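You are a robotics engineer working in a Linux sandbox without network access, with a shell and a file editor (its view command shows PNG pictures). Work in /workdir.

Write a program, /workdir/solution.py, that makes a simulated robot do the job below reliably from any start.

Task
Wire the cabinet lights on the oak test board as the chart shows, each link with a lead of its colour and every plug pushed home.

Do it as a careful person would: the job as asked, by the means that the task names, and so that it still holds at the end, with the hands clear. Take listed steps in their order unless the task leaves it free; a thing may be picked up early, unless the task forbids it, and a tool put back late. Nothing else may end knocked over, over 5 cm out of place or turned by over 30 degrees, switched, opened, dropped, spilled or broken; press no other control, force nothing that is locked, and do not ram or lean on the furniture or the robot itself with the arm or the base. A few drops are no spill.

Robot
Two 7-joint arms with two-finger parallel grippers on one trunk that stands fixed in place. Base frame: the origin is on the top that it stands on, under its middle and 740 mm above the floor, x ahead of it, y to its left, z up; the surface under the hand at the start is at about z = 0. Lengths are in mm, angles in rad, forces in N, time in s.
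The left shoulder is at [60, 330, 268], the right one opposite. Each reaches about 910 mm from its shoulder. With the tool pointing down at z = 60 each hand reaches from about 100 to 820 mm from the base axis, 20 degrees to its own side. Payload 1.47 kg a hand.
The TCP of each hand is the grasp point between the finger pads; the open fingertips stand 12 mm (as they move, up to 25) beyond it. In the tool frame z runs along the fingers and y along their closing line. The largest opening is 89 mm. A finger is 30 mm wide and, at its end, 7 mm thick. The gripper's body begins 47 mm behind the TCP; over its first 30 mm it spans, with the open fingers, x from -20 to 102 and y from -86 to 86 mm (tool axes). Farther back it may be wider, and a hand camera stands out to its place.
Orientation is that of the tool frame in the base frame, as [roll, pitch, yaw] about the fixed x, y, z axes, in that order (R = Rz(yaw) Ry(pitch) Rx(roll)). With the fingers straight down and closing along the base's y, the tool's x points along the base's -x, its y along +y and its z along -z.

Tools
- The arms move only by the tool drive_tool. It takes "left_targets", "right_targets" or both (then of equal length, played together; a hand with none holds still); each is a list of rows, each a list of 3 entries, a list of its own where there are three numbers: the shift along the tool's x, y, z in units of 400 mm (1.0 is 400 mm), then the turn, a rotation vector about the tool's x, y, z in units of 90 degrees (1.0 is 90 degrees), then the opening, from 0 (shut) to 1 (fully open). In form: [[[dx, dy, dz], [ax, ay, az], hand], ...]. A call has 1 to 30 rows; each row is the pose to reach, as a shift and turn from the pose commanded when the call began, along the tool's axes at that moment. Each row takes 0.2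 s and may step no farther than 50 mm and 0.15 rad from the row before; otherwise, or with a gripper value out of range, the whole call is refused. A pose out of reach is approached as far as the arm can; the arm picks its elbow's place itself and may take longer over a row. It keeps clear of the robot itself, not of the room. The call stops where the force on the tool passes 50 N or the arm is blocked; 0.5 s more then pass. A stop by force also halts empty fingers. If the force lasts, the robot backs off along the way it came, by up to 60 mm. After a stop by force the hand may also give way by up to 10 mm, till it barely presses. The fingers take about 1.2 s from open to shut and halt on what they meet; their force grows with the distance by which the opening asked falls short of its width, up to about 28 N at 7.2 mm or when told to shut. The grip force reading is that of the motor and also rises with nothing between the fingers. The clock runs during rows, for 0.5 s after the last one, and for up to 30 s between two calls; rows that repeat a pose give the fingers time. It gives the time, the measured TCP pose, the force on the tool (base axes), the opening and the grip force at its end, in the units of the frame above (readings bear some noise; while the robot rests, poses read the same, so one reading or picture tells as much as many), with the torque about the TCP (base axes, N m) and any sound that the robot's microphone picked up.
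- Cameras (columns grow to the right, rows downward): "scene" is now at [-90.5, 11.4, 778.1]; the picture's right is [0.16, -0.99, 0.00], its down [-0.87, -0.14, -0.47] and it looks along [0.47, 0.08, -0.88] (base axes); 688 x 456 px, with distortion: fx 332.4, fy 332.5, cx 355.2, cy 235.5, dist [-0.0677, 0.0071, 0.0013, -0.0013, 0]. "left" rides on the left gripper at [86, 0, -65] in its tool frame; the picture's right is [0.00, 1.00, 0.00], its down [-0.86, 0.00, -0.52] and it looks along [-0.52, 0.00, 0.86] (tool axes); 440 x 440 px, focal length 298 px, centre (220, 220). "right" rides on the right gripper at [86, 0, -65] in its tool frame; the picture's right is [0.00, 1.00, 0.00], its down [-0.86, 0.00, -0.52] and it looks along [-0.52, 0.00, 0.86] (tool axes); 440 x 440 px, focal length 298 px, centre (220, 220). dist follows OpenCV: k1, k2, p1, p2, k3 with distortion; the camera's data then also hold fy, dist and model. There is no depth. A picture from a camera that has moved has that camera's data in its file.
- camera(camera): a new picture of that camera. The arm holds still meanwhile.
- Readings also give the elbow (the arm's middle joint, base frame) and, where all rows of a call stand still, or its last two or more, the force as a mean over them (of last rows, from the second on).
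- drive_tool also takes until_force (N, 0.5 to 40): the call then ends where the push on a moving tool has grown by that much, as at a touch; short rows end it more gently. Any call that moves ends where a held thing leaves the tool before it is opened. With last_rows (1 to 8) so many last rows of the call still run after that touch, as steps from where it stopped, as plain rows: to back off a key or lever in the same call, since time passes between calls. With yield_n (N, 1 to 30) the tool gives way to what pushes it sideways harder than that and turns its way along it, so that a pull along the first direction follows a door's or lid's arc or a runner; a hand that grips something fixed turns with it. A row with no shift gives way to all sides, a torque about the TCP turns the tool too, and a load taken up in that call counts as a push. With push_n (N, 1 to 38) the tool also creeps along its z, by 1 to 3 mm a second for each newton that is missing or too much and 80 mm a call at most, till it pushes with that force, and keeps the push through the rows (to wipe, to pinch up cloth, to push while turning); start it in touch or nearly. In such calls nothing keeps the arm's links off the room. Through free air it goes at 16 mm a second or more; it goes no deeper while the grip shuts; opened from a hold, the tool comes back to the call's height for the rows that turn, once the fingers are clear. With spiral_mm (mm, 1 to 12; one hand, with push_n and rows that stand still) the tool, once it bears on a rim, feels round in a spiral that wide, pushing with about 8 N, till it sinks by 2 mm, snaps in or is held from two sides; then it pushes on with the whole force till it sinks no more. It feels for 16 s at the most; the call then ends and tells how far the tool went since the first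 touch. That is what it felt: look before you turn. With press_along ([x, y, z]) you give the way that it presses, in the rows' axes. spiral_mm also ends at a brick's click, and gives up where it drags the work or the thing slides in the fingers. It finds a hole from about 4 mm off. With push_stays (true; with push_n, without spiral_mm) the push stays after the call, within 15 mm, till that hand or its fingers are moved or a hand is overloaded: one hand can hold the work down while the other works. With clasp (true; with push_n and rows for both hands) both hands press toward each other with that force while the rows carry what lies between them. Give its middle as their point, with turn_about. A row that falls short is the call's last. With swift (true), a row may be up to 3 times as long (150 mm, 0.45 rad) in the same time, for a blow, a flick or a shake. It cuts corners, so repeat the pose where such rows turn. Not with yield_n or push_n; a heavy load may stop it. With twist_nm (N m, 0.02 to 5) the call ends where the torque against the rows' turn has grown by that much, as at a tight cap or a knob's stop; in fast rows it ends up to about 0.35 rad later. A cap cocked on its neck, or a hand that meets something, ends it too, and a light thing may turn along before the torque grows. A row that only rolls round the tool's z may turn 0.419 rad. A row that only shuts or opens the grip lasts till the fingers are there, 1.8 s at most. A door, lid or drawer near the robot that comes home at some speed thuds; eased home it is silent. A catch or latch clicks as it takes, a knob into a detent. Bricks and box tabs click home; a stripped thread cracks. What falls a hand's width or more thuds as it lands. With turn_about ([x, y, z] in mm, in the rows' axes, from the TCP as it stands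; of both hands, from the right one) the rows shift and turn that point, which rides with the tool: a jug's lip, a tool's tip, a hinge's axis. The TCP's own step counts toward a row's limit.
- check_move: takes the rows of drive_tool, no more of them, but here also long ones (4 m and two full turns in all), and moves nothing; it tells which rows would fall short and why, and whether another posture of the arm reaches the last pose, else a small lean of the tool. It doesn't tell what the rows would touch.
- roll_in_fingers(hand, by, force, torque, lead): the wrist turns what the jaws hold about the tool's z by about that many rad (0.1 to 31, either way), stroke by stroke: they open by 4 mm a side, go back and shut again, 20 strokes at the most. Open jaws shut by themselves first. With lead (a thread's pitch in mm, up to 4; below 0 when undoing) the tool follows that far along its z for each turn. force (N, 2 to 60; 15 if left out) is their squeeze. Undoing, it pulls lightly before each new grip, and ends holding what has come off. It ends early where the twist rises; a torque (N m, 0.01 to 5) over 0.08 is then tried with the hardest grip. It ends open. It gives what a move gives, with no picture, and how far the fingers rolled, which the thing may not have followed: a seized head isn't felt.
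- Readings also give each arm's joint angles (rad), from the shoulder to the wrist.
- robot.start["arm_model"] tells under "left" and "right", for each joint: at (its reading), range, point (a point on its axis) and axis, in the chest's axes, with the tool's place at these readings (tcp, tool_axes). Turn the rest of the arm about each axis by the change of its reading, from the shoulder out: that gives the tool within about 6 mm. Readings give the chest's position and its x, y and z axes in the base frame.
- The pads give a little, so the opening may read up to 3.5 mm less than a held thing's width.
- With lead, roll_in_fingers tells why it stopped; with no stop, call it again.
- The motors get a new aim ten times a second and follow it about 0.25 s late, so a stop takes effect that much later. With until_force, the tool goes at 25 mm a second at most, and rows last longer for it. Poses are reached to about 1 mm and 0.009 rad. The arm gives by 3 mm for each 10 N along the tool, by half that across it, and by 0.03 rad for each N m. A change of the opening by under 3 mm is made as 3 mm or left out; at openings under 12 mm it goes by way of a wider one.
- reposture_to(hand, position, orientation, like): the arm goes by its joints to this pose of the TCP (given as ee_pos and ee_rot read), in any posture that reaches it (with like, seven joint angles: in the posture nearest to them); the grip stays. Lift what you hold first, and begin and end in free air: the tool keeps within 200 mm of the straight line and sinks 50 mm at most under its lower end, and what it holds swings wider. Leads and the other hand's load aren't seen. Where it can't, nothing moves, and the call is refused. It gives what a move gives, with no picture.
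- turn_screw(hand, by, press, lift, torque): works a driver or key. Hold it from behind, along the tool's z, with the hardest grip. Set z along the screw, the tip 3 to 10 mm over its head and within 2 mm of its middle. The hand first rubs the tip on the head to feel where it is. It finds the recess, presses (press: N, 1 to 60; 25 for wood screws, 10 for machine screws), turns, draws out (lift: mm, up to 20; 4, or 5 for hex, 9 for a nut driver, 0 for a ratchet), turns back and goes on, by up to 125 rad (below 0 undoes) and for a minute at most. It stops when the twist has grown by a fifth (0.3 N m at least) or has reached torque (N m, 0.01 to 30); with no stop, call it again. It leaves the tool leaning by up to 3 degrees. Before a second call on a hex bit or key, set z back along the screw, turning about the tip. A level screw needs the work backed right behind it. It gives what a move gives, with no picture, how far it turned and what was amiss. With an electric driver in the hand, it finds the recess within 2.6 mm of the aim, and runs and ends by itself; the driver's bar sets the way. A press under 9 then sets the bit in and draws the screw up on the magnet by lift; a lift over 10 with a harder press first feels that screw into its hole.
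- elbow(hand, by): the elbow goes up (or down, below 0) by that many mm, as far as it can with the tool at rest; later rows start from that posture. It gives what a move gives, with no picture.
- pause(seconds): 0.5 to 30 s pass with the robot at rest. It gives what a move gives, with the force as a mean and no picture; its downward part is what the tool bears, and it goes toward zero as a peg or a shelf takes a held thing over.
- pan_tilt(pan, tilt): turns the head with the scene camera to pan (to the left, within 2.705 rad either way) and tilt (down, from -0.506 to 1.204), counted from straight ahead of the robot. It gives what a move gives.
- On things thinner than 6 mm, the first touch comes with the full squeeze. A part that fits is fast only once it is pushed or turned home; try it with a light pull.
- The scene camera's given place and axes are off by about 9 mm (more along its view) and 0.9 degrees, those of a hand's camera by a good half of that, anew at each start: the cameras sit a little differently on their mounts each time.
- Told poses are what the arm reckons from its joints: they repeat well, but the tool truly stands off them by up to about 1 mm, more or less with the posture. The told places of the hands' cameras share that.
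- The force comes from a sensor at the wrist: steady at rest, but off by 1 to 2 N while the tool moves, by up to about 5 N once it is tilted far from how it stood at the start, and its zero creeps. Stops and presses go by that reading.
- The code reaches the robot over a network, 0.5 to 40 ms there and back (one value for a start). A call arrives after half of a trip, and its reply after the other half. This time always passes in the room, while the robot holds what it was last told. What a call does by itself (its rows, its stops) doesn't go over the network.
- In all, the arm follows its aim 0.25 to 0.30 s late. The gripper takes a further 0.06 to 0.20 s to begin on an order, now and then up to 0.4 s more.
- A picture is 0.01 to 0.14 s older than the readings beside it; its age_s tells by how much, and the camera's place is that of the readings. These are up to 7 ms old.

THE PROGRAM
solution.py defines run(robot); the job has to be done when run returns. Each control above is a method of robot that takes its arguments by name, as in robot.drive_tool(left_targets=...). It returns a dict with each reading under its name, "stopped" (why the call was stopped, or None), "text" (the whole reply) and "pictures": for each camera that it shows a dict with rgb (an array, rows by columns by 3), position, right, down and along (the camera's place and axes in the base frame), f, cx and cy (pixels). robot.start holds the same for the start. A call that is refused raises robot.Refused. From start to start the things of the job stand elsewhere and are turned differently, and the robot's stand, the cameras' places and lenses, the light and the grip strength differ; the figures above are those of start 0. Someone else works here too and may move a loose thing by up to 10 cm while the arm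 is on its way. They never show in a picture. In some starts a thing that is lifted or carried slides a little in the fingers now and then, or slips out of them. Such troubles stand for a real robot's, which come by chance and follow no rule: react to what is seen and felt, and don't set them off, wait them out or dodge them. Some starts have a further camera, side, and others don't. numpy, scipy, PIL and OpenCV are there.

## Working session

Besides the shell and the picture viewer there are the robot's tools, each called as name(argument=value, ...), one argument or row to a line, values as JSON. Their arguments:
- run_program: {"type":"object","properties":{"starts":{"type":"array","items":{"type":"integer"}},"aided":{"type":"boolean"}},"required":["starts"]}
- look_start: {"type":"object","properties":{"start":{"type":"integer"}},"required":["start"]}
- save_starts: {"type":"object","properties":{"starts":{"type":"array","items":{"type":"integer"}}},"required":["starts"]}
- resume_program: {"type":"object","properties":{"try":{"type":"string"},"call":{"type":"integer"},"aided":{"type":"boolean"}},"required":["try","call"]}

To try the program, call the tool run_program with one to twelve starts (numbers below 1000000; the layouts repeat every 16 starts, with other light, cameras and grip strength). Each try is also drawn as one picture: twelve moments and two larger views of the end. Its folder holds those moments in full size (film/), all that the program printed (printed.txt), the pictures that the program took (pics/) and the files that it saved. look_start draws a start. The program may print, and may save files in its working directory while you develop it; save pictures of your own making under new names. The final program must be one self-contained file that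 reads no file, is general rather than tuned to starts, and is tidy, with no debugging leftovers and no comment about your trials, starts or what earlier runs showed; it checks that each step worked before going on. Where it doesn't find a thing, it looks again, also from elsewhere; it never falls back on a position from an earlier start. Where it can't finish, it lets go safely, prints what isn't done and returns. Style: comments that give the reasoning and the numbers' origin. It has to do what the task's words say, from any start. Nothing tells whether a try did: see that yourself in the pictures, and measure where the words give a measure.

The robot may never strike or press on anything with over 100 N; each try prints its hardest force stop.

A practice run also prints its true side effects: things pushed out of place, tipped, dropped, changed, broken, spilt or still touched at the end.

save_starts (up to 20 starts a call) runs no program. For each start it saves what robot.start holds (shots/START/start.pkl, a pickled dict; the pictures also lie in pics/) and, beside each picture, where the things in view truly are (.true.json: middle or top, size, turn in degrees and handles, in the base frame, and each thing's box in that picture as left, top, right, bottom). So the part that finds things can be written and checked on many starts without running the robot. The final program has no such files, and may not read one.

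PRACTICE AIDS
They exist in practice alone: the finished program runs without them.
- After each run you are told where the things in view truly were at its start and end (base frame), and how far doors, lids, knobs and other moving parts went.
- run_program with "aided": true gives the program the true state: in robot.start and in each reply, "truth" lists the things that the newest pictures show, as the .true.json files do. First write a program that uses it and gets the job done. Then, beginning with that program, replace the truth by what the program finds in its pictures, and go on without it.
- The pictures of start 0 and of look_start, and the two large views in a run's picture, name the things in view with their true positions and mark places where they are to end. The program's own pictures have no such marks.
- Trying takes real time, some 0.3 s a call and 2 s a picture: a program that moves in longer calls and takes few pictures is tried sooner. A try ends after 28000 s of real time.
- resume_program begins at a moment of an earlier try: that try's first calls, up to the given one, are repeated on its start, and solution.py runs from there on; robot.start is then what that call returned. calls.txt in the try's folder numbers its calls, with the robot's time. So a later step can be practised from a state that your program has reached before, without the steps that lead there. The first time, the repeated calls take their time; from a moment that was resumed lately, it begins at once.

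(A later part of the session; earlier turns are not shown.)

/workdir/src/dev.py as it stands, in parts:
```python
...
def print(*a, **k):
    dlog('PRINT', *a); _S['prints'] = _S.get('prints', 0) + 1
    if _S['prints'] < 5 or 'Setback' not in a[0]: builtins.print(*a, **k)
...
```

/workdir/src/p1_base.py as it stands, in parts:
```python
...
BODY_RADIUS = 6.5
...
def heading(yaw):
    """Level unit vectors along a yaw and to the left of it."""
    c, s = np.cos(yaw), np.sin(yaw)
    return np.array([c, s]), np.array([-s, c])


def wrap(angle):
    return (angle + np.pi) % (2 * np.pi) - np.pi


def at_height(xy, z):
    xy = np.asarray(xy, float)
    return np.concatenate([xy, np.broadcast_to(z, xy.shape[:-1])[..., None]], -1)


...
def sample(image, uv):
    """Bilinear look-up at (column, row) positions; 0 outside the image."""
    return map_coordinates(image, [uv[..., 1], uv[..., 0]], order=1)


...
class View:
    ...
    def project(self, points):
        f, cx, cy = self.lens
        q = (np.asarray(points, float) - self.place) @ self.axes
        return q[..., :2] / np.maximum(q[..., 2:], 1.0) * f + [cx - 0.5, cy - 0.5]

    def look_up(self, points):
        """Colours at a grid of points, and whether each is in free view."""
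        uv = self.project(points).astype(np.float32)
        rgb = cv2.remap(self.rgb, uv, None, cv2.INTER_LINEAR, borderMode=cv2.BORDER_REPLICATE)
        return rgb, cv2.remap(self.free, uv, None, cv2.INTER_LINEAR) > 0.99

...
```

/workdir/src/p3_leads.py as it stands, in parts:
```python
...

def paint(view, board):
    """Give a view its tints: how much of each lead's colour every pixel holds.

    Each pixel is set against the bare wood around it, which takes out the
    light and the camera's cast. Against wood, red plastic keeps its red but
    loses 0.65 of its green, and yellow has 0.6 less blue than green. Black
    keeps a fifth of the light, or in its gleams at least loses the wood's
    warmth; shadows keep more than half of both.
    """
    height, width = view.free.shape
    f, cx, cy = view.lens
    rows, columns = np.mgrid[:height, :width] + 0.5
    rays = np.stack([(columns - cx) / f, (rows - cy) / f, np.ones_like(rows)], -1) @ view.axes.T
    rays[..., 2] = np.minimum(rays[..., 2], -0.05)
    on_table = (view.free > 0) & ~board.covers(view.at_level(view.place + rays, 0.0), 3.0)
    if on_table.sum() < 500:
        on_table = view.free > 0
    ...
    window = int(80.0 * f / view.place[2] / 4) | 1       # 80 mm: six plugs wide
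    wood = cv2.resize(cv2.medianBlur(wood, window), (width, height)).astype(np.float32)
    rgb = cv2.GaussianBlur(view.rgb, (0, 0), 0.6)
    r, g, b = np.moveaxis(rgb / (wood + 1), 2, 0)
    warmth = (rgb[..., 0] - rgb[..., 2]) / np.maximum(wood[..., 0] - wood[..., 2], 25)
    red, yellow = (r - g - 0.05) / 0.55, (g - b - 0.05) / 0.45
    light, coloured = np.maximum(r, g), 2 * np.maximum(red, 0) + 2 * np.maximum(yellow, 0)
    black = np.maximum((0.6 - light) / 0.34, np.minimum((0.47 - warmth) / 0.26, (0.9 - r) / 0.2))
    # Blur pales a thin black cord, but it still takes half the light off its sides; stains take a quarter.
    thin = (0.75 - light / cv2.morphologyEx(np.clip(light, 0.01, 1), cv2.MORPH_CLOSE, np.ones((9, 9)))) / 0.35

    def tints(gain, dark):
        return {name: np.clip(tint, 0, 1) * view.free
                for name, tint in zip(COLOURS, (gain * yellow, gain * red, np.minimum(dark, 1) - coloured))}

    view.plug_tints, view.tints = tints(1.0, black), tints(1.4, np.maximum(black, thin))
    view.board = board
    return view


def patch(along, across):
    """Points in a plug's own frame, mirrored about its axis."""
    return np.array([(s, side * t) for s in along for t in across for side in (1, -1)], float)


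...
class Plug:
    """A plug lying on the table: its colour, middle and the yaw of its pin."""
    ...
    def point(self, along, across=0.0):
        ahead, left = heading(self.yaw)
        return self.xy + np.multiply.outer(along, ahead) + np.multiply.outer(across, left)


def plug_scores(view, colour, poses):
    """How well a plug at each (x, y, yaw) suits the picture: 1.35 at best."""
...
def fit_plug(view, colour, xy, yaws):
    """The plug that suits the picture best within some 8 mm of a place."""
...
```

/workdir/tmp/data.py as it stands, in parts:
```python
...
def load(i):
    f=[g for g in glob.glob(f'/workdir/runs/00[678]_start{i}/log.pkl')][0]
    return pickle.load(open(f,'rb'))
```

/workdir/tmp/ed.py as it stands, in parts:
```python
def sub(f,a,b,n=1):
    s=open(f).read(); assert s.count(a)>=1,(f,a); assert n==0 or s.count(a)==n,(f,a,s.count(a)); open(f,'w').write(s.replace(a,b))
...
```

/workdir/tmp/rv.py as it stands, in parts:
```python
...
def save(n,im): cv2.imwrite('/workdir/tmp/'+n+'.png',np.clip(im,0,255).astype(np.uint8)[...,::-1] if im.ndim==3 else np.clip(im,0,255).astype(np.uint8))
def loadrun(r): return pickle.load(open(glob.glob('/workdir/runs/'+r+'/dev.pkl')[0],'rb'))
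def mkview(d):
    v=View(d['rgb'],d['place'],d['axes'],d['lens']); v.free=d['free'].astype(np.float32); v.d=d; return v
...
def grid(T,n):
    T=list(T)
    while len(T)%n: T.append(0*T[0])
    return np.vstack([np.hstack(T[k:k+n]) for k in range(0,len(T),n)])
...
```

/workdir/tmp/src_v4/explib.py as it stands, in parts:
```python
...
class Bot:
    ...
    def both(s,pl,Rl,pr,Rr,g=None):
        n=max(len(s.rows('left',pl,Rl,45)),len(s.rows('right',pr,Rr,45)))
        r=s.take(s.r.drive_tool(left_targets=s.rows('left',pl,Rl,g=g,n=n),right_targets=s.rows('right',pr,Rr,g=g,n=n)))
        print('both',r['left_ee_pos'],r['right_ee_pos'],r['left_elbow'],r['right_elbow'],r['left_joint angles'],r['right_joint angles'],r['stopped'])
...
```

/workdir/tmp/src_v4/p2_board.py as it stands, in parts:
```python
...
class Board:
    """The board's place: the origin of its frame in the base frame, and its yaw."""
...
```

```bash
cd /workdir && cp -r src tmp/src_v5 && cat src/dev.py && cat tmp/ed.py tmp/lg.sh && cat tmp/s4.py tmp/s5.py && ls; ls tries 2>/dev/null | tail -5
```

```text
# ======================= development harness (not in the final) =======================
import pickle, time, builtins, traceback
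_LOG = open('dev.txt', 'w')
_V = []
_S = {'truth': None, 'job': None, 't0': time.time()}
def dlog(*a):
    j = _S['job']
    _LOG.write('[%5.0f] ' % (j.arms.readings['t'] if j else 0) + ' '.join(str(x) for x in a) + '\n'); _LOG.flush()
def _r(x, n=1): return np.round(np.asarray(x, float), n).tolist()
class _Spy:
    def __init__(s, robot): s._r = robot; s.n = 0
    def __getattr__(s, k): return getattr(s._r, k)
    def camera(s, **kw):
        r = s._r.camera(**kw); s.n += 1; _S['truth'] = r.get('truth'); return r
    def reposture_to(s, **kw):
        r = s._r.reposture_to(**kw); s.n += 1
        dlog('REPOSTURE', kw['hand'], _r(r[kw['hand'] + '_joint angles']), r['stopped'])
        return r
    def check_move(s, **kw):
        r = s._r.check_move(**kw); s.n += 1
        if 'every row' not in r['text']: dlog('  check', r['text'][:300])
        return r
    def drive_tool(s, **kw):
        r = s._r.drive_tool(**kw); s.n += 1
        hs = [h for h in ('left', 'right') if h + '_targets' in kw]
        extra = [l[:200] for l in r['text'].split('\n') if l and not l.startswith(('left', 'right', 'chest', 'head', 't:', 'stopped'))]
        opts = {k: v for k, v in kw.items() if 'targets' not in k}
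        dlog('  #%d' % s.n, len(kw[hs[0] + '_targets']), opts or '', *['%s %s F%s op%.1f' % (h[0], _r(r[h + '_ee_pos']), _r(r[h + '_force']), r[h + '_opening']) for h in hs], 'el', [int(r[h + '_elbow'][1]) for h in hs], (r['stopped'] or '').split('; the commanded')[0].replace('the force on the tool changed by as much as was asked', 'touch'), extra or '')
        return r
def _wrap(cls, name, before=None, after=None):
    f = getattr(cls, name) if cls else globals()[name]
    def g(*a, **k):
        if before: before(*a, **k)
        r = f(*a, **k)
        if after: after(r, *a, **k)
        return r
    if cls: setattr(cls, name, g)
    else: globals()[name] = g
def _keep(view, hand):
    _V.append(dict(rgb=view.rgb.astype(np.uint8), place=view.place, axes=view.axes, lens=view.lens, free=view.free > 0, truth=_S['truth'],
                   hand=hand.name, tcp=hand.place, R=hand.axes, opening=hand.opening, t=hand.arms.readings['t'], call=hand.arms.robot.n))
    dlog('  view', len(_V) - 1, hand.name, _r(hand.joints))
_wrap(Hand, 'look', after=_keep)
_STATES = []
def _nm(j, e): return '%s%d' % (e.colour[0], j.ends.index(e))
def _survey(r, j):
    _STATES.append(dict(t=j.arms.readings['t'], views=list(range(len(_V) - len(j.views), len(_V))), board=(j.board.origin, j.board.yaw),
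                        ends=[dict(colour=e.colour, xy=e.plug.xy.copy(), yaw=e.plug.yaw, score=e.plug.score, socket=e.socket, other=j.ends.index(e.other), cord=e.cord) for e in j.ends]))
    dlog('SURVEY', len(_STATES) - 1, ' '.join('%s(%d,%d,%d|%.2f)' % (_nm(j, e), *e.plug.xy, np.degrees(e.plug.yaw), e.plug.score) for e in j.ends if not e.socket))
_wrap(Job, 'survey', after=_survey)
_wrap(None, 'crossings', after=lambda r, a, b: dlog('CROSSINGS', _r(a[0], 0), _r(b[0], 0), len(a), len(b), [(int(i), int(j), bool(t)) for i, j, t in r]))
_wrap(None, 'unweave', after=lambda r, *a: dlog('UNWEAVE', r and (_nm(_S['job'], r[0]), [_nm(_S['job'], o) for o in r[1]])))
_wrap(Job, 'move_plug', before=lambda j, e, s, p: dlog('MOVE', _nm(j, e), '->', 'PARK' if p else s, 'call', j.arms.robot.n))
_wrap(Job, 'look_closely', after=lambda r, j, h, e, *a: dlog('CLOSE', _r(e.plug.xy), _r(np.degrees(e.plug.yaw)), '%.2f' % e.plug.score, 'hindrance', min(999, j.hindrance([r] + j.views, e, body_grip(e.plug)))))
_wrap(Job, 'come_down', after=lambda r, j, h, g: dlog('DOWN', h.name, _r(g.xy), _r(np.degrees(g.yaw)), 'along', g.along, 'open %.0f' % g.opening, 'height %.1f' % r))
_wrap(Job, 'take_plug', after=lambda r, j, h, *a: dlog('TOOK over %.1f opening %.1f' % (r, h.opening)))
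_wrap(Job, 'lay_down', after=lambda r, j, h, e, *a: dlog('LAID', _r(e.plug.xy)))
_wrap(Hand, 'reaches', after=lambda r, h, *a: r or dlog('UNREACHABLE', h.name, _r(a[-1][0]), _r(np.degrees(np.arctan2(-a[-1][1][1, 0], -a[-1][1][0, 0])))))
_wrap(Job, 'pull_clear', before=lambda j, *a, **k: dlog('PULL CLEAR'))
_wrap(Job, 'sight_sockets', after=lambda r, j, b: dlog('BOARD', r, _r(b.origin), [(_r(h.board.origin), _r(np.degrees(h.board.yaw), 2)) for h in j.hands if h.board]))
_wrap(Job, 'plug_in', after=lambda r, j, h, e, s, g: dlog('PLUGGED', s, h.name))
_wrap(Job, 'press', before=lambda j, h, s: _S.update(sn=j.arms.snaps), after=lambda r, j, h, s: dlog('PRESSED', s.socket, h.name, 'u %.1f opening %.1f' % (h.board.uv(h.place)[0], h.opening), 'SNAP' * (j.arms.snaps - _S['sn'])))
_wrap(Job, 'best_pull', after=lambda r, *a: dlog('PULL', _r(r)))
_wrap(Hand, 'calibrate', after=lambda r, h, s: dlog('CAL', h.name, _r(r, 2), _r(h.mount[0], 3)))
def _held(tag):
    def f(*a, **k):
        j = _S['job']; h = [x for x in a if isinstance(x, Hand)][0]
        if h.opening < 8: return
        h.look()
        for t in _S['truth'] or []:
            if 'plug' in t['name'] and np.linalg.norm(t['centre'] - h.place) < 34:
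                d = h.axes.T @ (t['centre'] - h.place)
                dlog('HELD', tag, t['name'], 'fwd %.1f side %.1f down %.1f' % (-d[0], d[1], d[2]), 'yaw', t['yaw'] + 90, 'tilt', t['tilt'])
    return f
if DEV_HELD:
    _wrap(Job, 'carry', before=_held('grasp'), after=_held('carried'))
def print(*a, **k):
    dlog('PRINT', *a); _S['prints'] = _S.get('prints', 0) + 1
    if _S['prints'] < 5 or 'Setback' not in a[0]: builtins.print(*a, **k)
_init = Job.__init__
def _init2(j, robot): _init(j, robot); _S['job'] = j
Job.__init__ = _init2
_run = run
def run(robot):
    try: _run(_Spy(robot))
    except Exception: dlog(traceback.format_exc()); builtins.print(traceback.format_exc()[-600:])
    j = _S['job']
    builtins.print('plugged', len(j.plugged), 'surveys', len(_STATES), 't %.0f real %.0f' % (j.arms.readings['t'], time.time() - _S['t0']))
    pickle.dump(dict(views=_V, states=_STATES), open('dev.pkl', 'wb'))
def sub(f,a,b,n=1):
    s=open(f).read(); assert s.count(a)>=1,(f,a); assert n==0 or s.count(a)==n,(f,a,s.count(a)); open(f,'w').write(s.replace(a,b))
p1,p2,p3,p4,p5,p6,dev=['/workdir/src/'+x for x in('p1_base.py','p2_board.py','p3_leads.py','p4_plan.py','p5_arms.py','p6_job.py','dev.py')]
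#!/bin/sh
# lg.sh run t0 t1 [all]
awk -F'[][]' -v a=$2 -v b=$3 '$2+0>=a && $2+0<=b' /workdir/runs/$1/dev.txt | if [ -n "$4" ]; then grep -v ' view '; else grep -v '^\[ *[0-9]*\]   '; fi | cut -c1-${W:-190}
exec(open('/workdir/tmp/rv.py').read().split("if __name__")[0])
import re
for r in sorted(glob.glob('/workdir/runs/'+sys.argv[1]+'*')):
    D=loadrun(r.split('/')[-1]); L=open(r+'/dev.txt').read().split('\n'); E={'left':[],'right':[]}
    for i,l in enumerate(L):
        m=re.search(r'CLOSE \[(.*?), (.*?)\] (\S+) (\S+)',l)
        if not m: continue
        k=int(L[i-1].split()[-9]); v=D['views'][k]; xy=np.array([float(m[1]),float(m[2])]); yaw=np.radians(float(m[3]))
        T=[t for t in v['truth'] or [] if 'plug' in t['name'] and np.linalg.norm(np.array(t['centre'][:2])-xy)<14 and t['centre'][2]<8]
        if len(T)!=1: continue
        t=T[0]; off=1.0 if 'red' in t['name'] else 3.0
        E[v['hand']].append(xy+off*heading(yaw)[0]-np.array(t['centre'][:2]))
    print(r[-7:],*['%s n%d mean %s sd %s'%(h,len(e),np.mean(e,0).round(1),np.std(e,0).round(1)) for h,e in E.items()])
exec(open('/workdir/tmp/rv.py').read().split("if __name__")[0])
import re
R=[]
for r in sorted(glob.glob('/workdir/runs/018*')):
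    D=loadrun(r.split('/')[-1]); L=open(r+'/dev.txt').read().split('\n'); E={}
    for i,l in enumerate(L):
        m=re.search(r'CLOSE \[(.*?), (.*?)\] (\S+) (\S+)',l)
        if not m: continue
        k=int(L[i-1].split()[-9]); v=D['views'][k]; xy=np.array([float(m[1]),float(m[2])]); yaw=np.radians(float(m[3]))
        T=[t for t in v['truth'] or [] if 'plug' in t['name'] and np.linalg.norm(np.array(t['centre'][:2])-xy)<14 and t['centre'][2]<8]
        if len(T)!=1: continue
        t=T[0]; off=1.0 if 'red' in t['name'] else 3.0
        E.setdefault((v['hand'][0],t['name'][0]),[]).append(xy+off*heading(yaw)[0]-np.array(t['centre'][:2]))
        R.append((r[-7:],v,xy,yaw,t,D['states'][0]['board']))
    print(r[-7:],*['%s%s n%d %s' %(*h,len(e),np.mean(e,0).round(1)) for h,e in sorted(E.items())])
T=[]
for run,hand,col in (('start27','right','black'),('start27','left','yellow'),('start31','right','black'),('start31','left','black'),('start19','right','black'),('start19','right','red')):
  for r,v,xy,yaw,t,b in [x for x in R if x[0]==run and x[1]['hand']==hand and col in x[4]['name']][:1]:
    V=paint(mkview(v),Board(*b)); X,Y=np.meshgrid(np.arange(45,-45,-.3),np.arange(35,-35,-.3),indexing='ij')
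    P=at_height(np.stack([X+xy[0],Y+xy[1]],-1),6.5); im=V.look_up(P)[0]; tt=np.dstack([sample(V.plug_tints[col],V.project(P))]*3).astype(np.float32)*255
    for I in (im,tt):
        for q,c in ((xy,(255,0,0)),(t['centre'][:2],(0,255,0))): cv2.circle(I,(int((35-(q[1]-xy[1]))/.3),int((45-(q[0]-xy[0]))/.3)),3,c,-1)
    T.append(np.vstack([im,tt])); print(t)
save('a',np.hstack(T))
build.sh
pics
runs
shots
solution.py
src
start0
tmp
```

```bash
cd /workdir && cat tmp/rv.py && python3 tmp/s5.py && ls runs | tr '\n' ' '
```

```text
import pickle,glob,sys
for f in sorted(glob.glob('/workdir/src/p[1-4]_*.py')): exec(open(f).read())
def save(n,im): cv2.imwrite('/workdir/tmp/'+n+'.png',np.clip(im,0,255).astype(np.uint8)[...,::-1] if im.ndim==3 else np.clip(im,0,255).astype(np.uint8))
def loadrun(r): return pickle.load(open(glob.glob('/workdir/runs/'+r+'/dev.pkl')[0],'rb'))
def mkview(d):
    v=View(d['rgb'],d['place'],d['axes'],d['lens']); v.free=d['free'].astype(np.float32); v.d=d; return v
def ortho(D,k,y0=None,y1=None,step=1.3,draw=True):
    S=D['states'][k]; b=Board(*S['board']); V=[mkview(D['views'][j]) for j in S['views']]
    if y0 is None: y0,y1=b.origin[1]+480,b.origin[1]-480
    x0=b.origin[0]+40
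    X,Y=np.meshgrid(np.arange(x0,x0-360,-step),np.arange(y0,y1,-step),indexing='ij'); P=at_height(np.stack([X,Y],-1),4.)
    im=np.zeros(P.shape,np.float32); near=np.full(X.shape,np.inf)
    for v in V:
        a,f=v.look_up(P); d=np.linalg.norm(P-v.place,axis=-1); m=f&(d<near); im[m]=a[m]; near[m]=d[m]
    px=lambda q:np.c_[(y0-q[:,1])/step,(x0-q[:,0])/step].round().astype(np.int32)
    if draw:
        for i,e in enumerate(S['ends']):
            if e['other']>i: cv2.polylines(im,[px(e['cord'])],False,[(0,255,255),(255,0,255),(255,255,255)][i%3],1)
            if not e['socket']: cv2.putText(im,str(i),tuple(map(int,px(e['xy'][None])[0]+[7,0])),0,0.45,(0,0,255),1)
    cv2.putText(im,'%d t%d'%(k,S['t']),(5,im.shape[0]-8),0,0.6,(0,0,255),2)
    return im
def grid(T,n):
    T=list(T)
    while len(T)%n: T.append(0*T[0])
    return np.vstack([np.hstack(T[k:k+n]) for k in range(0,len(T),n)])
if __name__=='__main__':
    D=loadrun(sys.argv[1]); ks=eval(sys.argv[2]); yy=eval(sys.argv[3]) if len(sys.argv)>3 else (None,None)
    T=[ortho(D,k,*yy,draw=len(sys.argv)<5) for k in ks]
    save('a',grid(T,max(1,min(len(T),1600//T[0].shape[1]))))
start19 lr n2 [-1.6  0.2] ly n3 [-1.5  0.9] rb n4 [4.1 2.2] rr n3 [0.3 2.9]
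start20 lb n1 [5.8 0.2] lr n8 [2.5 1.2] ly n3 [2.2 1.3] rb n3 [ 5.6 -1.3]
start22 lr n3 [-1. -1.] ly n2 [-1.1 -0.3] rb n4 [ 2.5 -1.2] rr n2 [-1.3  0.3]
start26 lr n3 [ 0.  -0.8] ly n3 [-0.4 -1.2] rb n15 [ 4.3 -2.8] rr n2 [ 1.1 -2.6]
start27 lr n3 [2.  0.2] ly n2 [ 2.2 -0.4] rb n32 [ 8.4 -2. ] rr n2 [4.7 0.1]
start28 lr n8 [0.4 1. ] ly n6 [0.3 0.9] rb n5 [4.1 0.5] rr n5 [-0.6  1.7]
start30 lr n3 [0.1 1.3] ly n2 [0.2 0.6] rb n6 [4.1 1.4] rr n2 [0.1 2.2]
start31 lb n2 [ 5.6 -1. ] lr n6 [ 1.5 -0.6] ly n2 [ 2.1 -1. ] rb n12 [ 8.  -3.3]
start34 lr n3 [ 1.7 -1. ] ly n3 [ 1.8 -1.2] rb n6 [ 7.5 -3.7] rr n5 [ 2.8 -2.4]
start39 lb n2 [ 3.8 -1.2] lr n5 [ 0.8 -1.4] ly n2 [ 0.8 -1.3] rb n6 [ 4.8 -4. ]
start40 lb n1 [5.4 1.1] lr n6 [1.  2.2] ly n3 [0.5 1.7] rb n5 [ 4.  -0.1]
start45 lb n1 [5.  0.8] lr n6 [0.9 1.1] ly n2 [-0.   1.3] rb n3 [5.1 1.2]
{'name': 'black plug', 'centre': [402.0, -119.0, 7.0], 'size': [13.0, 13.0, 52.0], 'yaw': -116.0, 'tilt': 90, 'foot_top_z': [0.0, 13.0]}
{'name': 'yellow plug', 'centre': [396.0, 315.0, 7.0], 'size': [13.0, 13.0, 52.0], 'yaw': -113.0, 'tilt': 90, 'foot_top_z': [0.0, 13.0]}
{'name': 'black plug', 'centre': [404.0, -106.0, 7.0], 'size': [13.0, 13.0, 52.0], 'yaw': -107.0, 'tilt': 89, 'foot_top_z': [-1.0, 15.0]}
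{'name': 'black plug', 'centre': [399.0, -1.0, 6.0], 'size': [13.0, 13.0, 52.0], 'yaw': -55.0, 'tilt': 90, 'foot_top_z': [-1.0, 14.0]}
{'name': 'black plug', 'centre': [408.0, -156.0, 7.0], 'size': [13.0, 13.0, 52.0], 'yaw': -83.0, 'tilt': 90, 'foot_top_z': [0.0, 13.0]}
{'name': 'red plug', 'centre': [390.0, -58.0, 7.0], 'size': [13.0, 13.0, 48.0], 'yaw': -89.0, 'tilt': 90, 'foot_top_z': [0.0, 13.0]}
002_start0 003_start0 004_start0 005_start0 006_start0 006_start13 007_start1 007_start2 007_start3 007_start4 007_start5 007_start6 007_start7 008_start10 008_start11 008_start12 008_start14 008_start15 008_start8 008_start9 009_start0 009_start6 010_start1 010_start2 010_start3 010_start4 010_start5 010_start7 010_start8 010_start9 011_start5 012_start1 012_start10 012_start11 012_start14 012_start15 012_start3 012_start5 012_start7 013_start7 014_start0 014_start1 014_start10 014_start12 014_start13 014_start15 014_start2 014_start3 014_start4 014_start5 014_start7 014_start8 015_start16 015_start17 015_start18 015_start20 015_start21 015_start23 015_start24 015_start25 015_start26 015_start28 015_start29 015_start31 016_start31 017_start13 017_start17 017_start26 017_start28 017_start31 017_start7 018_start19 018_start20 018_start22 018_start26 018_start27 018_start28 018_start30 018_start31 018_start34 018_start39 018_start40 018_start45 019_start31 020_start31 021_start31 022_start31 023_start45 024_start100 024_start101 024_start102 024_start103 024_start104 024_start105 024_start106 024_start107 024_start96 024_start97 024_start98 024_start99 
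```

View /workdir/tmp/a.png

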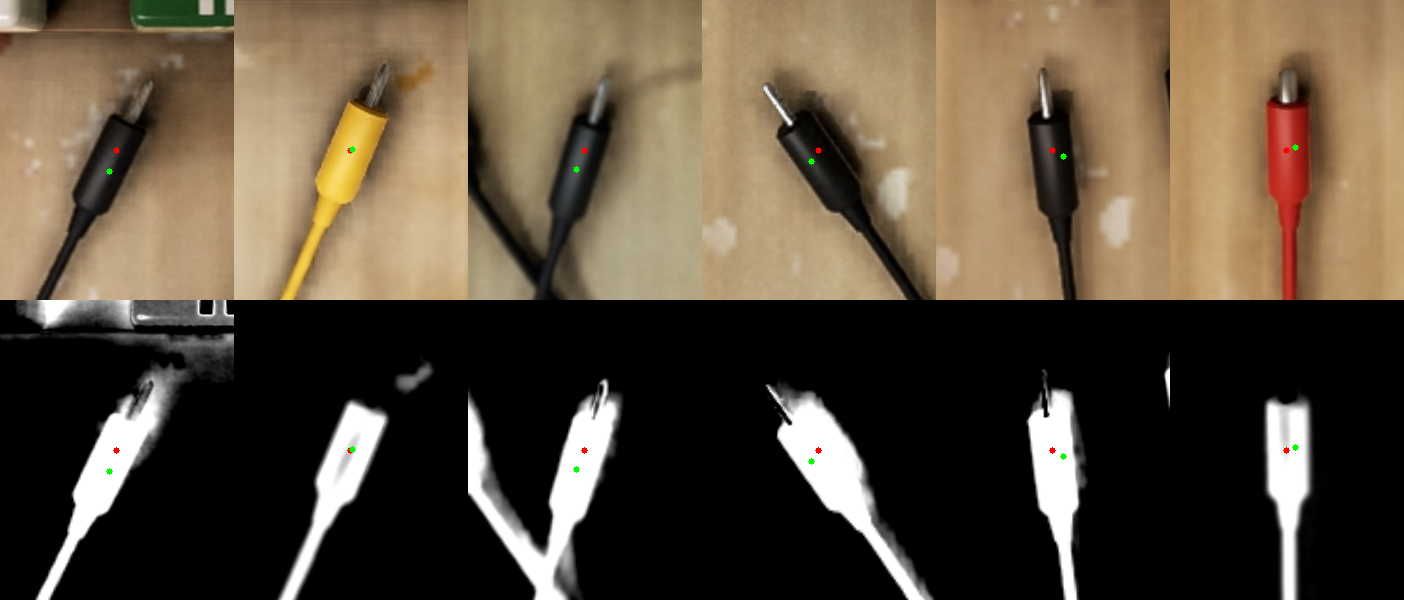

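```bash
cd /workdir && cat > tmp/s6.py <<'E'
exec(open('/workdir/tmp/rv.py').read().split("if __name__")[0])
import re
R=[]
for r in sorted(glob.glob('/workdir/runs/018*')+glob.glob('/workdir/runs/024*')):
    D=loadrun(r.split('/')[-1]); L=open(r+'/dev.txt').read().split('\n'); E={}
    for i,l in enumerate(L):
        if ' MOVE ' in l: col={'b':'black','r':'red','y':'yellow'}[l.split('MOVE ')[1][0]]
        m=re.search(r'CLOSE \[(.*?), (.*?)\] (\S+) (\S+)',l)
        if not m: continue
        k=int(L[i-1].split()[-9]); v=D['views'][k]; xy=np.array([float(m[1]),float(m[2])]); yaw=np.radians(float(m[3]))
        T=[t for t in v['truth'] or [] if 'plug' in t['name'] and np.linalg.norm(np.array(t['centre'][:2])-xy)<14 and t['centre'][2]<8]
        v=dict(v); v['truth']=None
        R.append(dict(run=r.split('/')[-1],v=v,xy=xy,yaw=yaw,t=T[0] if len(T)==1 else None,board=D['states'][0]['board'],col=col,score=float(m[4])))
pickle.dump(R,open('/workdir/tmp/close.pkl','wb')); print(len(R))
E
python3 tmp/s6.py
cat > tmp/s7.py <<'E'
exec(open('/workdir/tmp/rv.py').read().split("if __name__")[0])
R=pickle.load(open('/workdir/tmp/close.pkl','rb'))
T=[];seen=set()
for c in R:
    if c['col']!='black' or c['run'] in seen: continue
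    seen.add(c['run'])
    V=mkview(c['v']); xy=c['xy']
    X,Y=np.meshgrid(np.arange(38,-38,-.5),np.arange(32,-32,-.5),indexing='ij')
    P=at_height(np.stack([X+xy[0],Y+xy[1]],-1),6.5); im=V.look_up(P)[0]
    wood=np.median(im.reshape(-1,3),0); q=(cv2.GaussianBlur(im,(0,0),1)+4)/(wood+4)
    br=q[...,2]/q[...,0]
    T.append(np.vstack([im,np.dstack([(br-0.7)*200]*3)]))
    print(c['run'],wood.round(),im[70:82,60:68].mean((0,1)).round(), br[70:82,60:68].mean().round(2))
save('a',grid(T,12))
E
python3 tmp/s7.py
```

```text
564
018_start19 [141. 109.  75.] [15. 12.  9.] 1.24
018_start20 [151. 122.  83.] [19. 16. 13.] 1.35
018_start22 [165. 142. 105.] [61. 60. 57.] 1.43
018_start26 [151. 126.  87.] [17. 16. 14.] 1.39
018_start27 [153. 125.  96.] [47. 45. 44.] 1.44
018_start28 [146. 116.  82.] [56. 52. 47.] 1.48
018_start30 [165. 134.  95.] [23. 20. 17.] 1.29
018_start31 [173. 149. 110.] [17. 15. 13.] 1.25
018_start34 [117.  97.  66.] [19. 19. 17.] 1.52
018_start39 [166. 135.  94.] [22. 19. 16.] 1.29
018_start40 [174. 140. 101.] [76. 69. 65.] 1.45
018_start45 [173. 137.  94.] [68. 61. 54.] 1.43
024_start100 [137. 104.  70.] [14. 11.  9.] 1.32
024_start101 [217. 169. 115.] [94. 84. 75.] 1.49
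024_start102 [199. 166. 121.] [78. 74. 69.] 1.43
024_start103 [176. 144. 101.] [24. 22. 19.] 1.33
024_start104 [163. 132.  94.] [65. 59. 54.] 1.44
024_start105 [196. 161. 119.] [76. 71. 68.] 1.45
024_start106 [167. 132.  90.] [20. 17. 14.] 1.35
024_start107 [178. 149. 108.] [72. 69. 64.] 1.44
024_start96 [185. 150. 106.] [66. 61. 57.] 1.46
024_start97 [161. 130.  88.] [67. 62. 58.] 1.54
024_start98 [108.  93.  64.] [16. 17. 16.] 1.57
024_start99 [145. 120.  86.] [14. 12. 10.] 1.29
```

View /workdir/tmp/a.png

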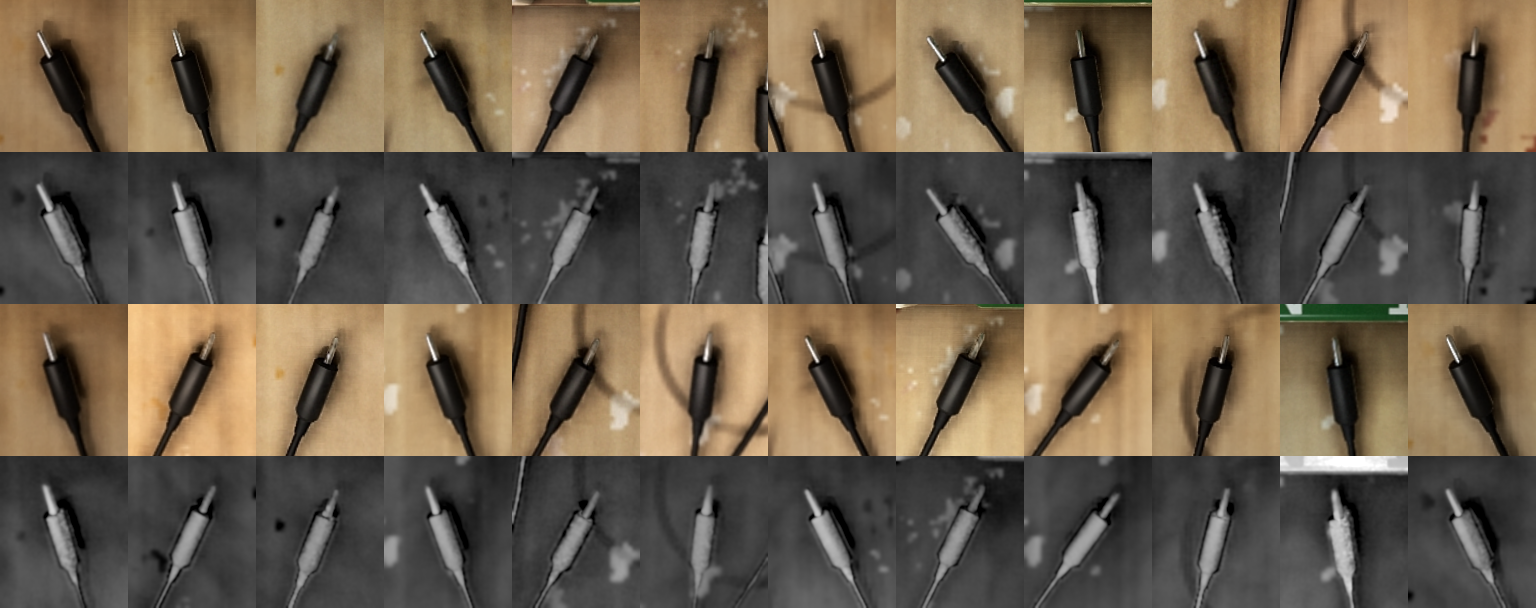

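```bash
cd /workdir && cat > tmp/e.py <<'E'
exec(open('/workdir/tmp/ed.py').read())
sub(p3,'''def paint(view, board):''','''def paint(view, board, close=False):''')
sub(p3,'''    warmth; shadows keep more than half of both.
''','''    warmth; shadows keep more than half of both. Only the shadow right by a
    plug is darker. A close view tells that by its hue: it stays as warm as
    the wood, while black plastic has 1.3 times the blue for its red.
''')
sub(p3,'''    # Blur pales a thin''','''    plastic = np.minimum(black, (b / (r + 0.01) - 0.92) / 0.16) if close else black
    # Blur pales a thin''')
sub(p3,"tints(1.0, black), tints","tints(1.0, plastic), tints")
E
python3 tmp/e.py
cat > tmp/s8.py <<'E'
exec(open('/workdir/tmp/rv.py').read().split("if __name__")[0])
R=pickle.load(open('/workdir/tmp/close.pkl','rb'))
E={};S=[];T=[]
for c in R:
    if c['col']!='black' and not c['t']: continue
    V=paint(mkview(c['v']),Board(*c['board']),True)
    p=fit_plug(V,c['col'],c['xy'],c['yaw']+np.linspace(-0.3,0.3,5))
    if c['col']=='black':
        S.append((c['score'],p.score,*(p.xy-c['xy']),np.degrees(wrap(p.yaw-c['yaw']))))
        if p.score<0.85 or len(S)%25==0:
            xy=c['xy']; X,Y=np.meshgrid(np.arange(38,-38,-.5),np.arange(32,-32,-.5),indexing='ij')
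            P=at_height(np.stack([X+xy[0],Y+xy[1]],-1),6.5); im=V.look_up(P)[0]; tt=np.dstack([sample(V.plug_tints['black'],V.project(P))]*3).astype(np.float32)*255
            q=p.point(np.array([-14.,14,14,-14]),np.array([6.5,6.5,-6.5,-6.5])); cv2.polylines(im,[np.c_[(32-(q[:,1]-xy[1]))/.5,(38-(q[:,0]-xy[0]))/.5].round().astype(np.int32)],True,(0,255,0))
            cv2.putText(im,'%.2f %.2f'%(c['score'],p.score),(2,12),0,0.45,(0,0,255)); T.append(np.vstack([im,tt]))
    if c['t']:
        t=c['t']; off=1.0 if 'red' in t['name'] else 3.0
        E.setdefault(c['run'],{}).setdefault((c['v']['hand'][0],t['name'][0]),[]).append(p.xy+off*heading(p.yaw)[0]-np.array(t['centre'][:2]))
for r,e in E.items(): print(r[-7:],*['%s%s n%d %s' %(*h,len(x),np.mean(x,0).round(1)) for h,x in sorted(e.items())])
S=np.array(S); print(np.percentile(S,[0,2,10,50,90,98,100],axis=0).round(2)); print(len(T))
save('a',grid(T[:36],12))
E
python3 tmp/s8.py
```

```text
start19 lr n2 [-1.6  0.2] ly n3 [-1.5  0.9] rb n4 [-0.2  3.4] rr n3 [0.3 2.9]
start20 lb n1 [5.5 0.8] lr n8 [2.5 1.2] ly n3 [2.2 1.3] rb n3 [ 3.3 -0.9]
start22 lr n3 [-1. -1.] ly n2 [-1.1 -0.3] rb n4 [-0.5 -1.2] rr n2 [-1.3  0.3]
start26 lr n3 [ 0.  -0.8] ly n3 [-0.4 -1.2] rb n15 [ 1.  -2.3] rr n2 [ 1.3 -2.6]
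start27 lr n3 [2.  0.2] ly n2 [ 2.2 -0.4] rb n32 [ 4.8 -1.3] rr n2 [4.7 0.1]
start28 lr n8 [0.4 1. ] ly n6 [0.3 0.9] rb n5 [1.1 2.1] rr n5 [-0.6  1.7]
start30 lr n3 [0.1 1.3] ly n2 [0.2 0.6] rb n6 [0.  1.8] rr n2 [0.1 2.2]
start31 lb n2 [ 3.2 -1.7] lr n6 [ 1.5 -0.6] ly n2 [ 2.1 -1. ] rb n12 [ 3.3 -1.9]
start34 lr n3 [ 1.7 -1. ] ly n3 [ 1.8 -1.2] rb n6 [ 2.5 -2.9] rr n5 [ 2.8 -2.4]
start39 lb n2 [ 0.4 -2.6] lr n5 [ 0.8 -1.4] ly n2 [ 0.8 -1.3] rb n6 [ 2.1 -3.6]
start40 lb n1 [3.2 1.1] lr n6 [1.  2.2] ly n3 [0.5 1.7] rb n5 [0.7 0.9]
start45 lb n1 [ 3.  -0.3] lr n6 [0.9 1.1] ly n2 [-0.   1.3] rb n3 [2.4 1.7]
[[ 5.600e-01 -1.000e-02 -7.200e+00 -9.000e+00 -1.719e+01]
 [ 9.600e-01  7.000e-02 -6.400e+00 -1.760e+00 -6.300e+00]
 [ 1.050e+00  2.100e-01 -5.600e+00 -9.000e-01 -3.720e+00]
 [ 1.200e+00  4.700e-01 -3.050e+00  3.000e-01 -8.600e-01]
 [ 1.260e+00  6.300e-01 -3.000e-01  3.000e+00  3.810e+00]
 [ 1.350e+00  7.200e-01  2.900e+00  4.670e+00  7.530e+00]
 [ 1.350e+00  9.400e-01  7.800e+00  9.000e+00  1.089e+01]]
356
```

View /workdir/tmp/a.png

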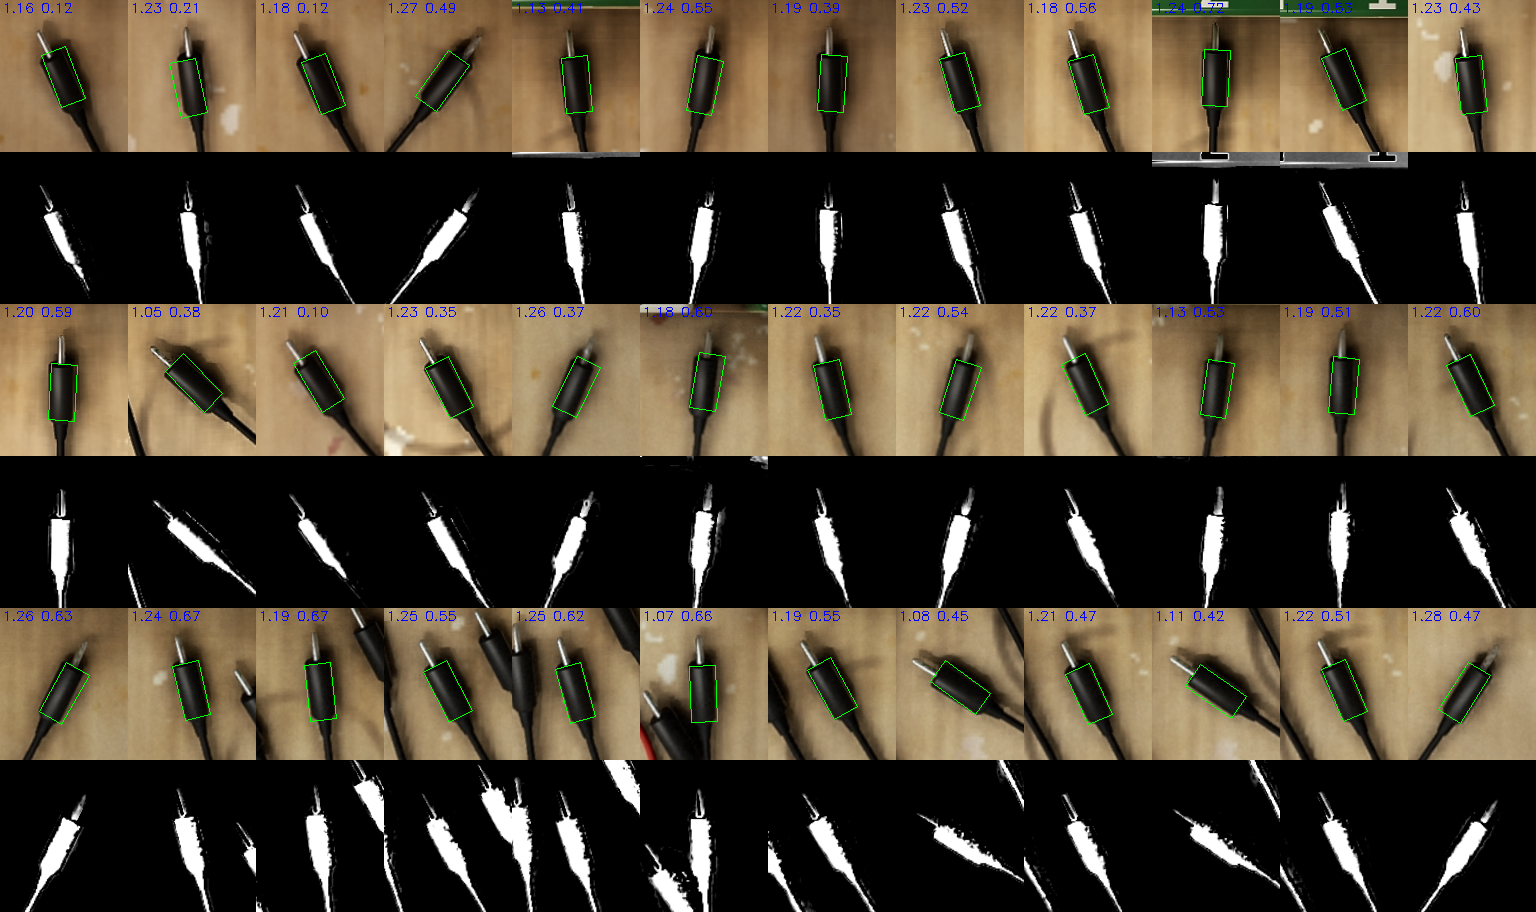

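```bash
cd /workdir && cp tmp/src_v5/p3_leads.py src/ && cat > tmp/s8.py <<'E'
exec(open('/workdir/tmp/rv.py').read().split("if __name__")[0])
R=pickle.load(open('/workdir/tmp/close.pkl','rb'))
# outline pairs (inside, outside)
def edge(along,across,out): 
    p=patch(along,across); o=np.array(out)*np.c_[np.ones(len(p)),np.sign(p[:,1])]
    return p-o,p+o
EDG=[edge(np.arange(-12,13,3),(6.5,),(0,0.9)),edge((14.8,),(3.5,4.5,5.5),(1.0,0)),edge((-15.3,),(4.2,5.2),(-0.9,0.4)),edge(np.arange(-34,-25,3),(2.0,),(0,0.9))]
W=[1.0,0.5,0.3,0.15]
def sharpen(view,plug):
    shade=np.log(cv2.GaussianBlur(view.rgb[...,0],(0,0),0.7)+8)
    best=np.r_[plug.xy,plug.yaw]
    for shift,turn,n in ((1.0,0.05,7),(0.3,0.015,3)):
        k=np.arange(-n,n+1)
        poses=best+np.array(list(itertools.product(k,k,range(-3,4))))*[shift,shift,turn]
        c,s=np.cos(poses[:,2:]),np.sin(poses[:,2:])
        def at(p): 
            al,ac=p.T
            return sample(shade,view.project(at_height(np.stack([poses[:,:1]+c*al-s*ac,poses[:,1:2]+s*al+c*ac],-1),BODY_RADIUS)))
        sc=sum(w*(at(o)-at(i)).mean(1) for (i,o),w in zip(EDG,W))+0.5*plug_scores(view,plug.colour,poses)
        best=poses[sc.argmax()]
    return Plug(plug.colour,best[:2],best[2],sc.max())
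E={};S=[];T=[]
for c in R:
    if c['col']!='black' and not c['t']: continue
    V=paint(mkview(c['v']),Board(*c['board']))
    p=Plug(c['col'],c['xy'],c['yaw'])
    if c['col']=='black':
        p=sharpen(V,p)
        S.append((c['score'],p.score,*(p.xy-c['xy']),np.degrees(wrap(p.yaw-c['yaw']))))
        if 1:
            xy=c['xy']; X,Y=np.meshgrid(np.arange(38,-38,-.5),np.arange(32,-32,-.5),indexing='ij')
            P=at_height(np.stack([X+xy[0],Y+xy[1]],-1),6.5); im=V.look_up(P)[0]; im=np.sqrt(im*255)
            q=p.point(np.array([-14.,14,14,-14]),np.array([6.5,6.5,-6.5,-6.5])); cv2.polylines(im,[np.c_[(32-(q[:,1]-xy[1]))/.5,(38-(q[:,0]-xy[0]))/.5].round().astype(np.int32)],True,(0,255,0))
            cv2.putText(im,'%.2f %.2f'%(c['score'],p.score),(2,12),0,0.45,(0,0,255)); T.append(im)
    if c['t']:
        t=c['t']; off=1.0 if 'red' in t['name'] else 3.0
        E.setdefault(c['run'],{}).setdefault((c['v']['hand'][0],t['name'][0]),[]).append(p.xy+off*heading(p.yaw)[0]-np.array(t['centre'][:2]))
for r,e in E.items(): print(r[-7:],*['%s%s n%d %s' %(*h,len(x),np.mean(x,0).round(1)) for h,x in sorted(e.items())], np.std(e['r','b'],0).round(1))
S=np.array(S); np.set_printoptions(suppress=True); print(np.percentile(S,[0,2,10,50,90,98,100],axis=0).round(2)); print(len(T))
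o=np.r_[np.argsort(S[:,1])[:24],np.argsort(-np.hypot(S[:,2],S[:,3]))[:12],np.arange(0,len(S),30)[:12]]
save('a',grid([T[k] for k in o],12))
E
python3 tmp/s8.py
```

```text
start19 lr n2 [-1.6  0.2] ly n3 [-1.5  0.9] rb n4 [1.2 2.7] rr n3 [0.3 2.9] [0.4 0.6]
start20 lb n1 [3.1 0.6] lr n8 [2.5 1.2] ly n3 [2.2 1.3] rb n3 [ 3.7 -0.1] [0.6 0.1]
start22 lr n3 [-1. -1.] ly n2 [-1.1 -0.3] rb n4 [-0.8 -0.3] rr n2 [-1.3  0.3] [0.6 0.3]
start26 lr n3 [ 0.  -0.8] ly n3 [-0.4 -1.2] rb n15 [ 1.5 -2.3] rr n2 [ 1.1 -2.6] [0.6 0.3]
start27 lr n3 [2.  0.2] ly n2 [ 2.2 -0.4] rb n32 [ 5.2 -0.8] rr n2 [4.7 0.1] [0.8 0.6]
start28 lr n8 [0.4 1. ] ly n6 [0.3 0.9] rb n5 [1.  1.3] rr n5 [-0.6  1.7] [0.3 0.3]
start30 lr n3 [0.1 1.3] ly n2 [0.2 0.6] rb n6 [1.4 2.1] rr n2 [0.1 2.2] [0.4 0.6]
start31 lb n2 [ 2.7 -0.5] lr n6 [ 1.5 -0.6] ly n2 [ 2.1 -1. ] rb n12 [ 4.4 -2.2] [0.4 0.3]
start34 lr n3 [ 1.7 -1. ] ly n3 [ 1.8 -1.2] rb n6 [ 3.4 -2.4] rr n5 [ 2.8 -2.4] [0.5 0.4]
start39 lb n2 [ 1.7 -0.7] lr n5 [ 0.8 -1.4] ly n2 [ 0.8 -1.3] rb n6 [ 1.8 -3. ] [0.5 0.4]
start40 lb n1 [1.5 2.5] lr n6 [1.  2.2] ly n3 [0.5 1.7] rb n5 [1.7 1.5] [0.4 0.3]
start45 lb n1 [2. 1.] lr n6 [0.9 1.1] ly n2 [-0.   1.3] rb n3 [2.2 2.2] [0.4 0.3]
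[[ 0.56  1.16 -6.   -3.   -7.73]
 [ 0.96  1.62 -5.1  -1.   -3.97]
 [ 1.05  1.83 -4.3   0.   -1.15]
 [ 1.2   2.17 -2.7   0.7   1.15]
 [ 1.26  2.52 -1.    2.    3.72]
 [ 1.35  2.75  5.26  3.    7.61]
 [ 1.35  2.96  7.6   3.4  10.31]]
358
```

View /workdir/tmp/a.png

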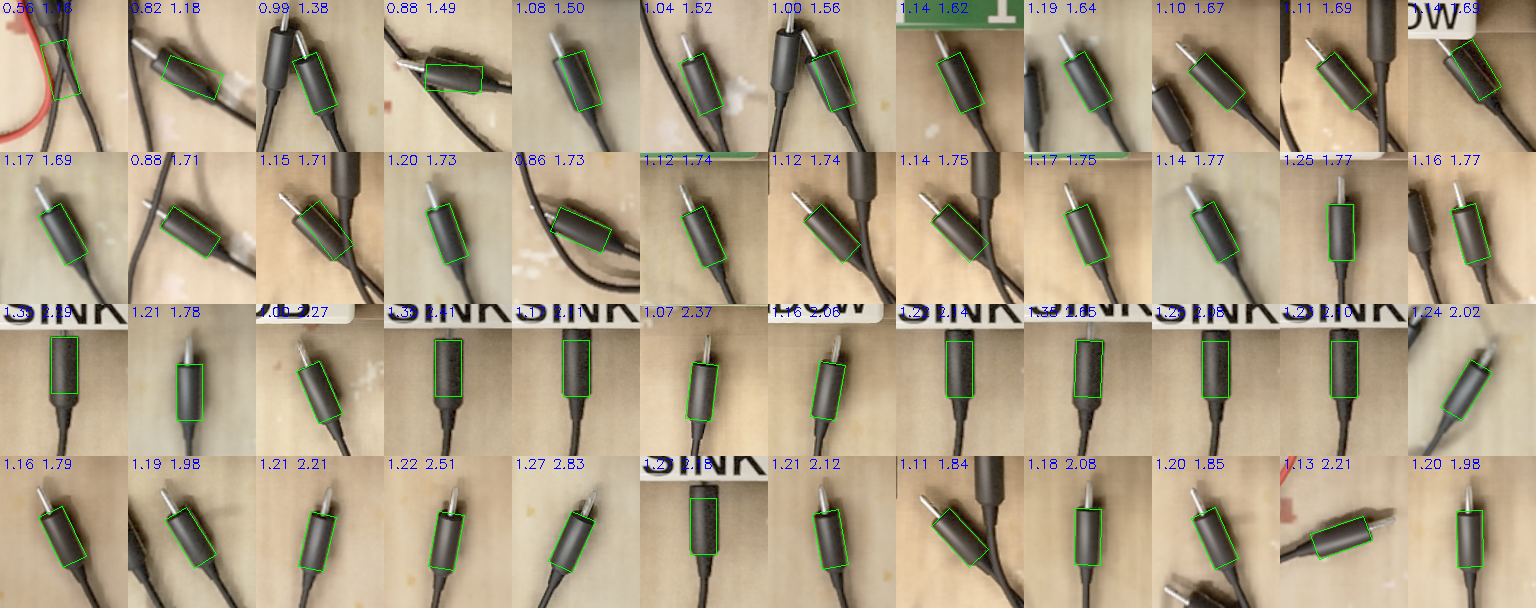

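```bash
cd /workdir && python3 - <<'E'
s=open('tmp/s8.py').read()
s=s.replace("shade=np.log(cv2.GaussianBlur(view.rgb[...,0],(0,0),0.7)+8)","r,_,b=np.moveaxis(cv2.GaussianBlur(view.rgb,(0,0),0.7),2,0); shade=np.log(np.maximum(r-b,0)+0.15*r+6)")
s=s.replace("if c['col']!='black' and not c['t']: continue","if (c['col']!='black' and not c['t']) or (c['xy'][0]>440 and abs(c['yaw'])<0.1): continue")
open('tmp/s8.py','w').write(s)
E
python3 tmp/s8.py
```

```text
start19 lr n2 [-1.6  0.2] ly n2 [-1.4  0.8] rb n3 [1.1 2.7] rr n2 [0.4 2.9] [0.5 0.5]
start20 lb n1 [3.  0.4] lr n8 [2.5 1.2] ly n3 [2.2 1.3] rb n3 [ 3.7 -0.4] [0.6 0.3]
start22 lr n2 [-0.8 -1.1] ly n2 [-1.1 -0.3] rb n4 [-0.6 -0.5] [0.2 0.2]
start26 lr n3 [ 0.  -0.8] ly n3 [-0.4 -1.2] rb n15 [ 1.5 -2.6] rr n1 [ 0.4 -2.8] [0.6 0.2]
start27 lr n3 [2.  0.2] ly n2 [ 2.2 -0.4] rb n32 [ 5.3 -1. ] rr n2 [4.7 0.1] [0.8 0.5]
start28 lr n8 [0.4 1. ] ly n6 [0.3 0.9] rb n5 [1.1 1.2] rr n5 [-0.6  1.7] [0.2 0.2]
start30 lr n3 [0.1 1.3] ly n2 [0.2 0.6] rb n6 [1.4 2. ] rr n1 [0.3 2.2] [0.5 0.4]
start31 lb n2 [ 2.6 -0.8] lr n6 [ 1.5 -0.6] ly n2 [ 2.1 -1. ] rb n12 [ 4.7 -2.5] [0.6 0.2]
start34 lr n3 [ 1.7 -1. ] ly n2 [ 1.9 -1.3] rb n4 [ 3.9 -2.6] rr n5 [ 2.8 -2.4] [0.3 0.3]
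start39 lb n2 [ 0.9 -1. ] lr n5 [ 0.8 -1.4] ly n2 [ 0.8 -1.3] rb n6 [ 1.9 -3. ] [0.6 0.3]
start40 lb n1 [1.7 2.2] lr n6 [1.  2.2] ly n3 [0.5 1.7] rb n5 [1.9 1.3] [0.5 0.3]
start45 lb n1 [2. 1.] lr n6 [0.9 1.1] ly n2 [-0.   1.3] rb n3 [2.4 2. ] [0.5 0.2]
[[ 0.56  1.17 -6.3  -3.   -7.73]
 [ 0.95  1.56 -5.17 -1.36 -4.75]
 [ 1.04  1.76 -4.3  -0.3  -1.66]
 [ 1.19  2.01 -2.7   0.7   1.15]
 [ 1.25  2.24 -1.7   2.    2.86]
 [ 1.28  2.44 -0.83  3.    7.21]
 [ 1.3   2.52  3.4   3.4  10.31]]
322
```

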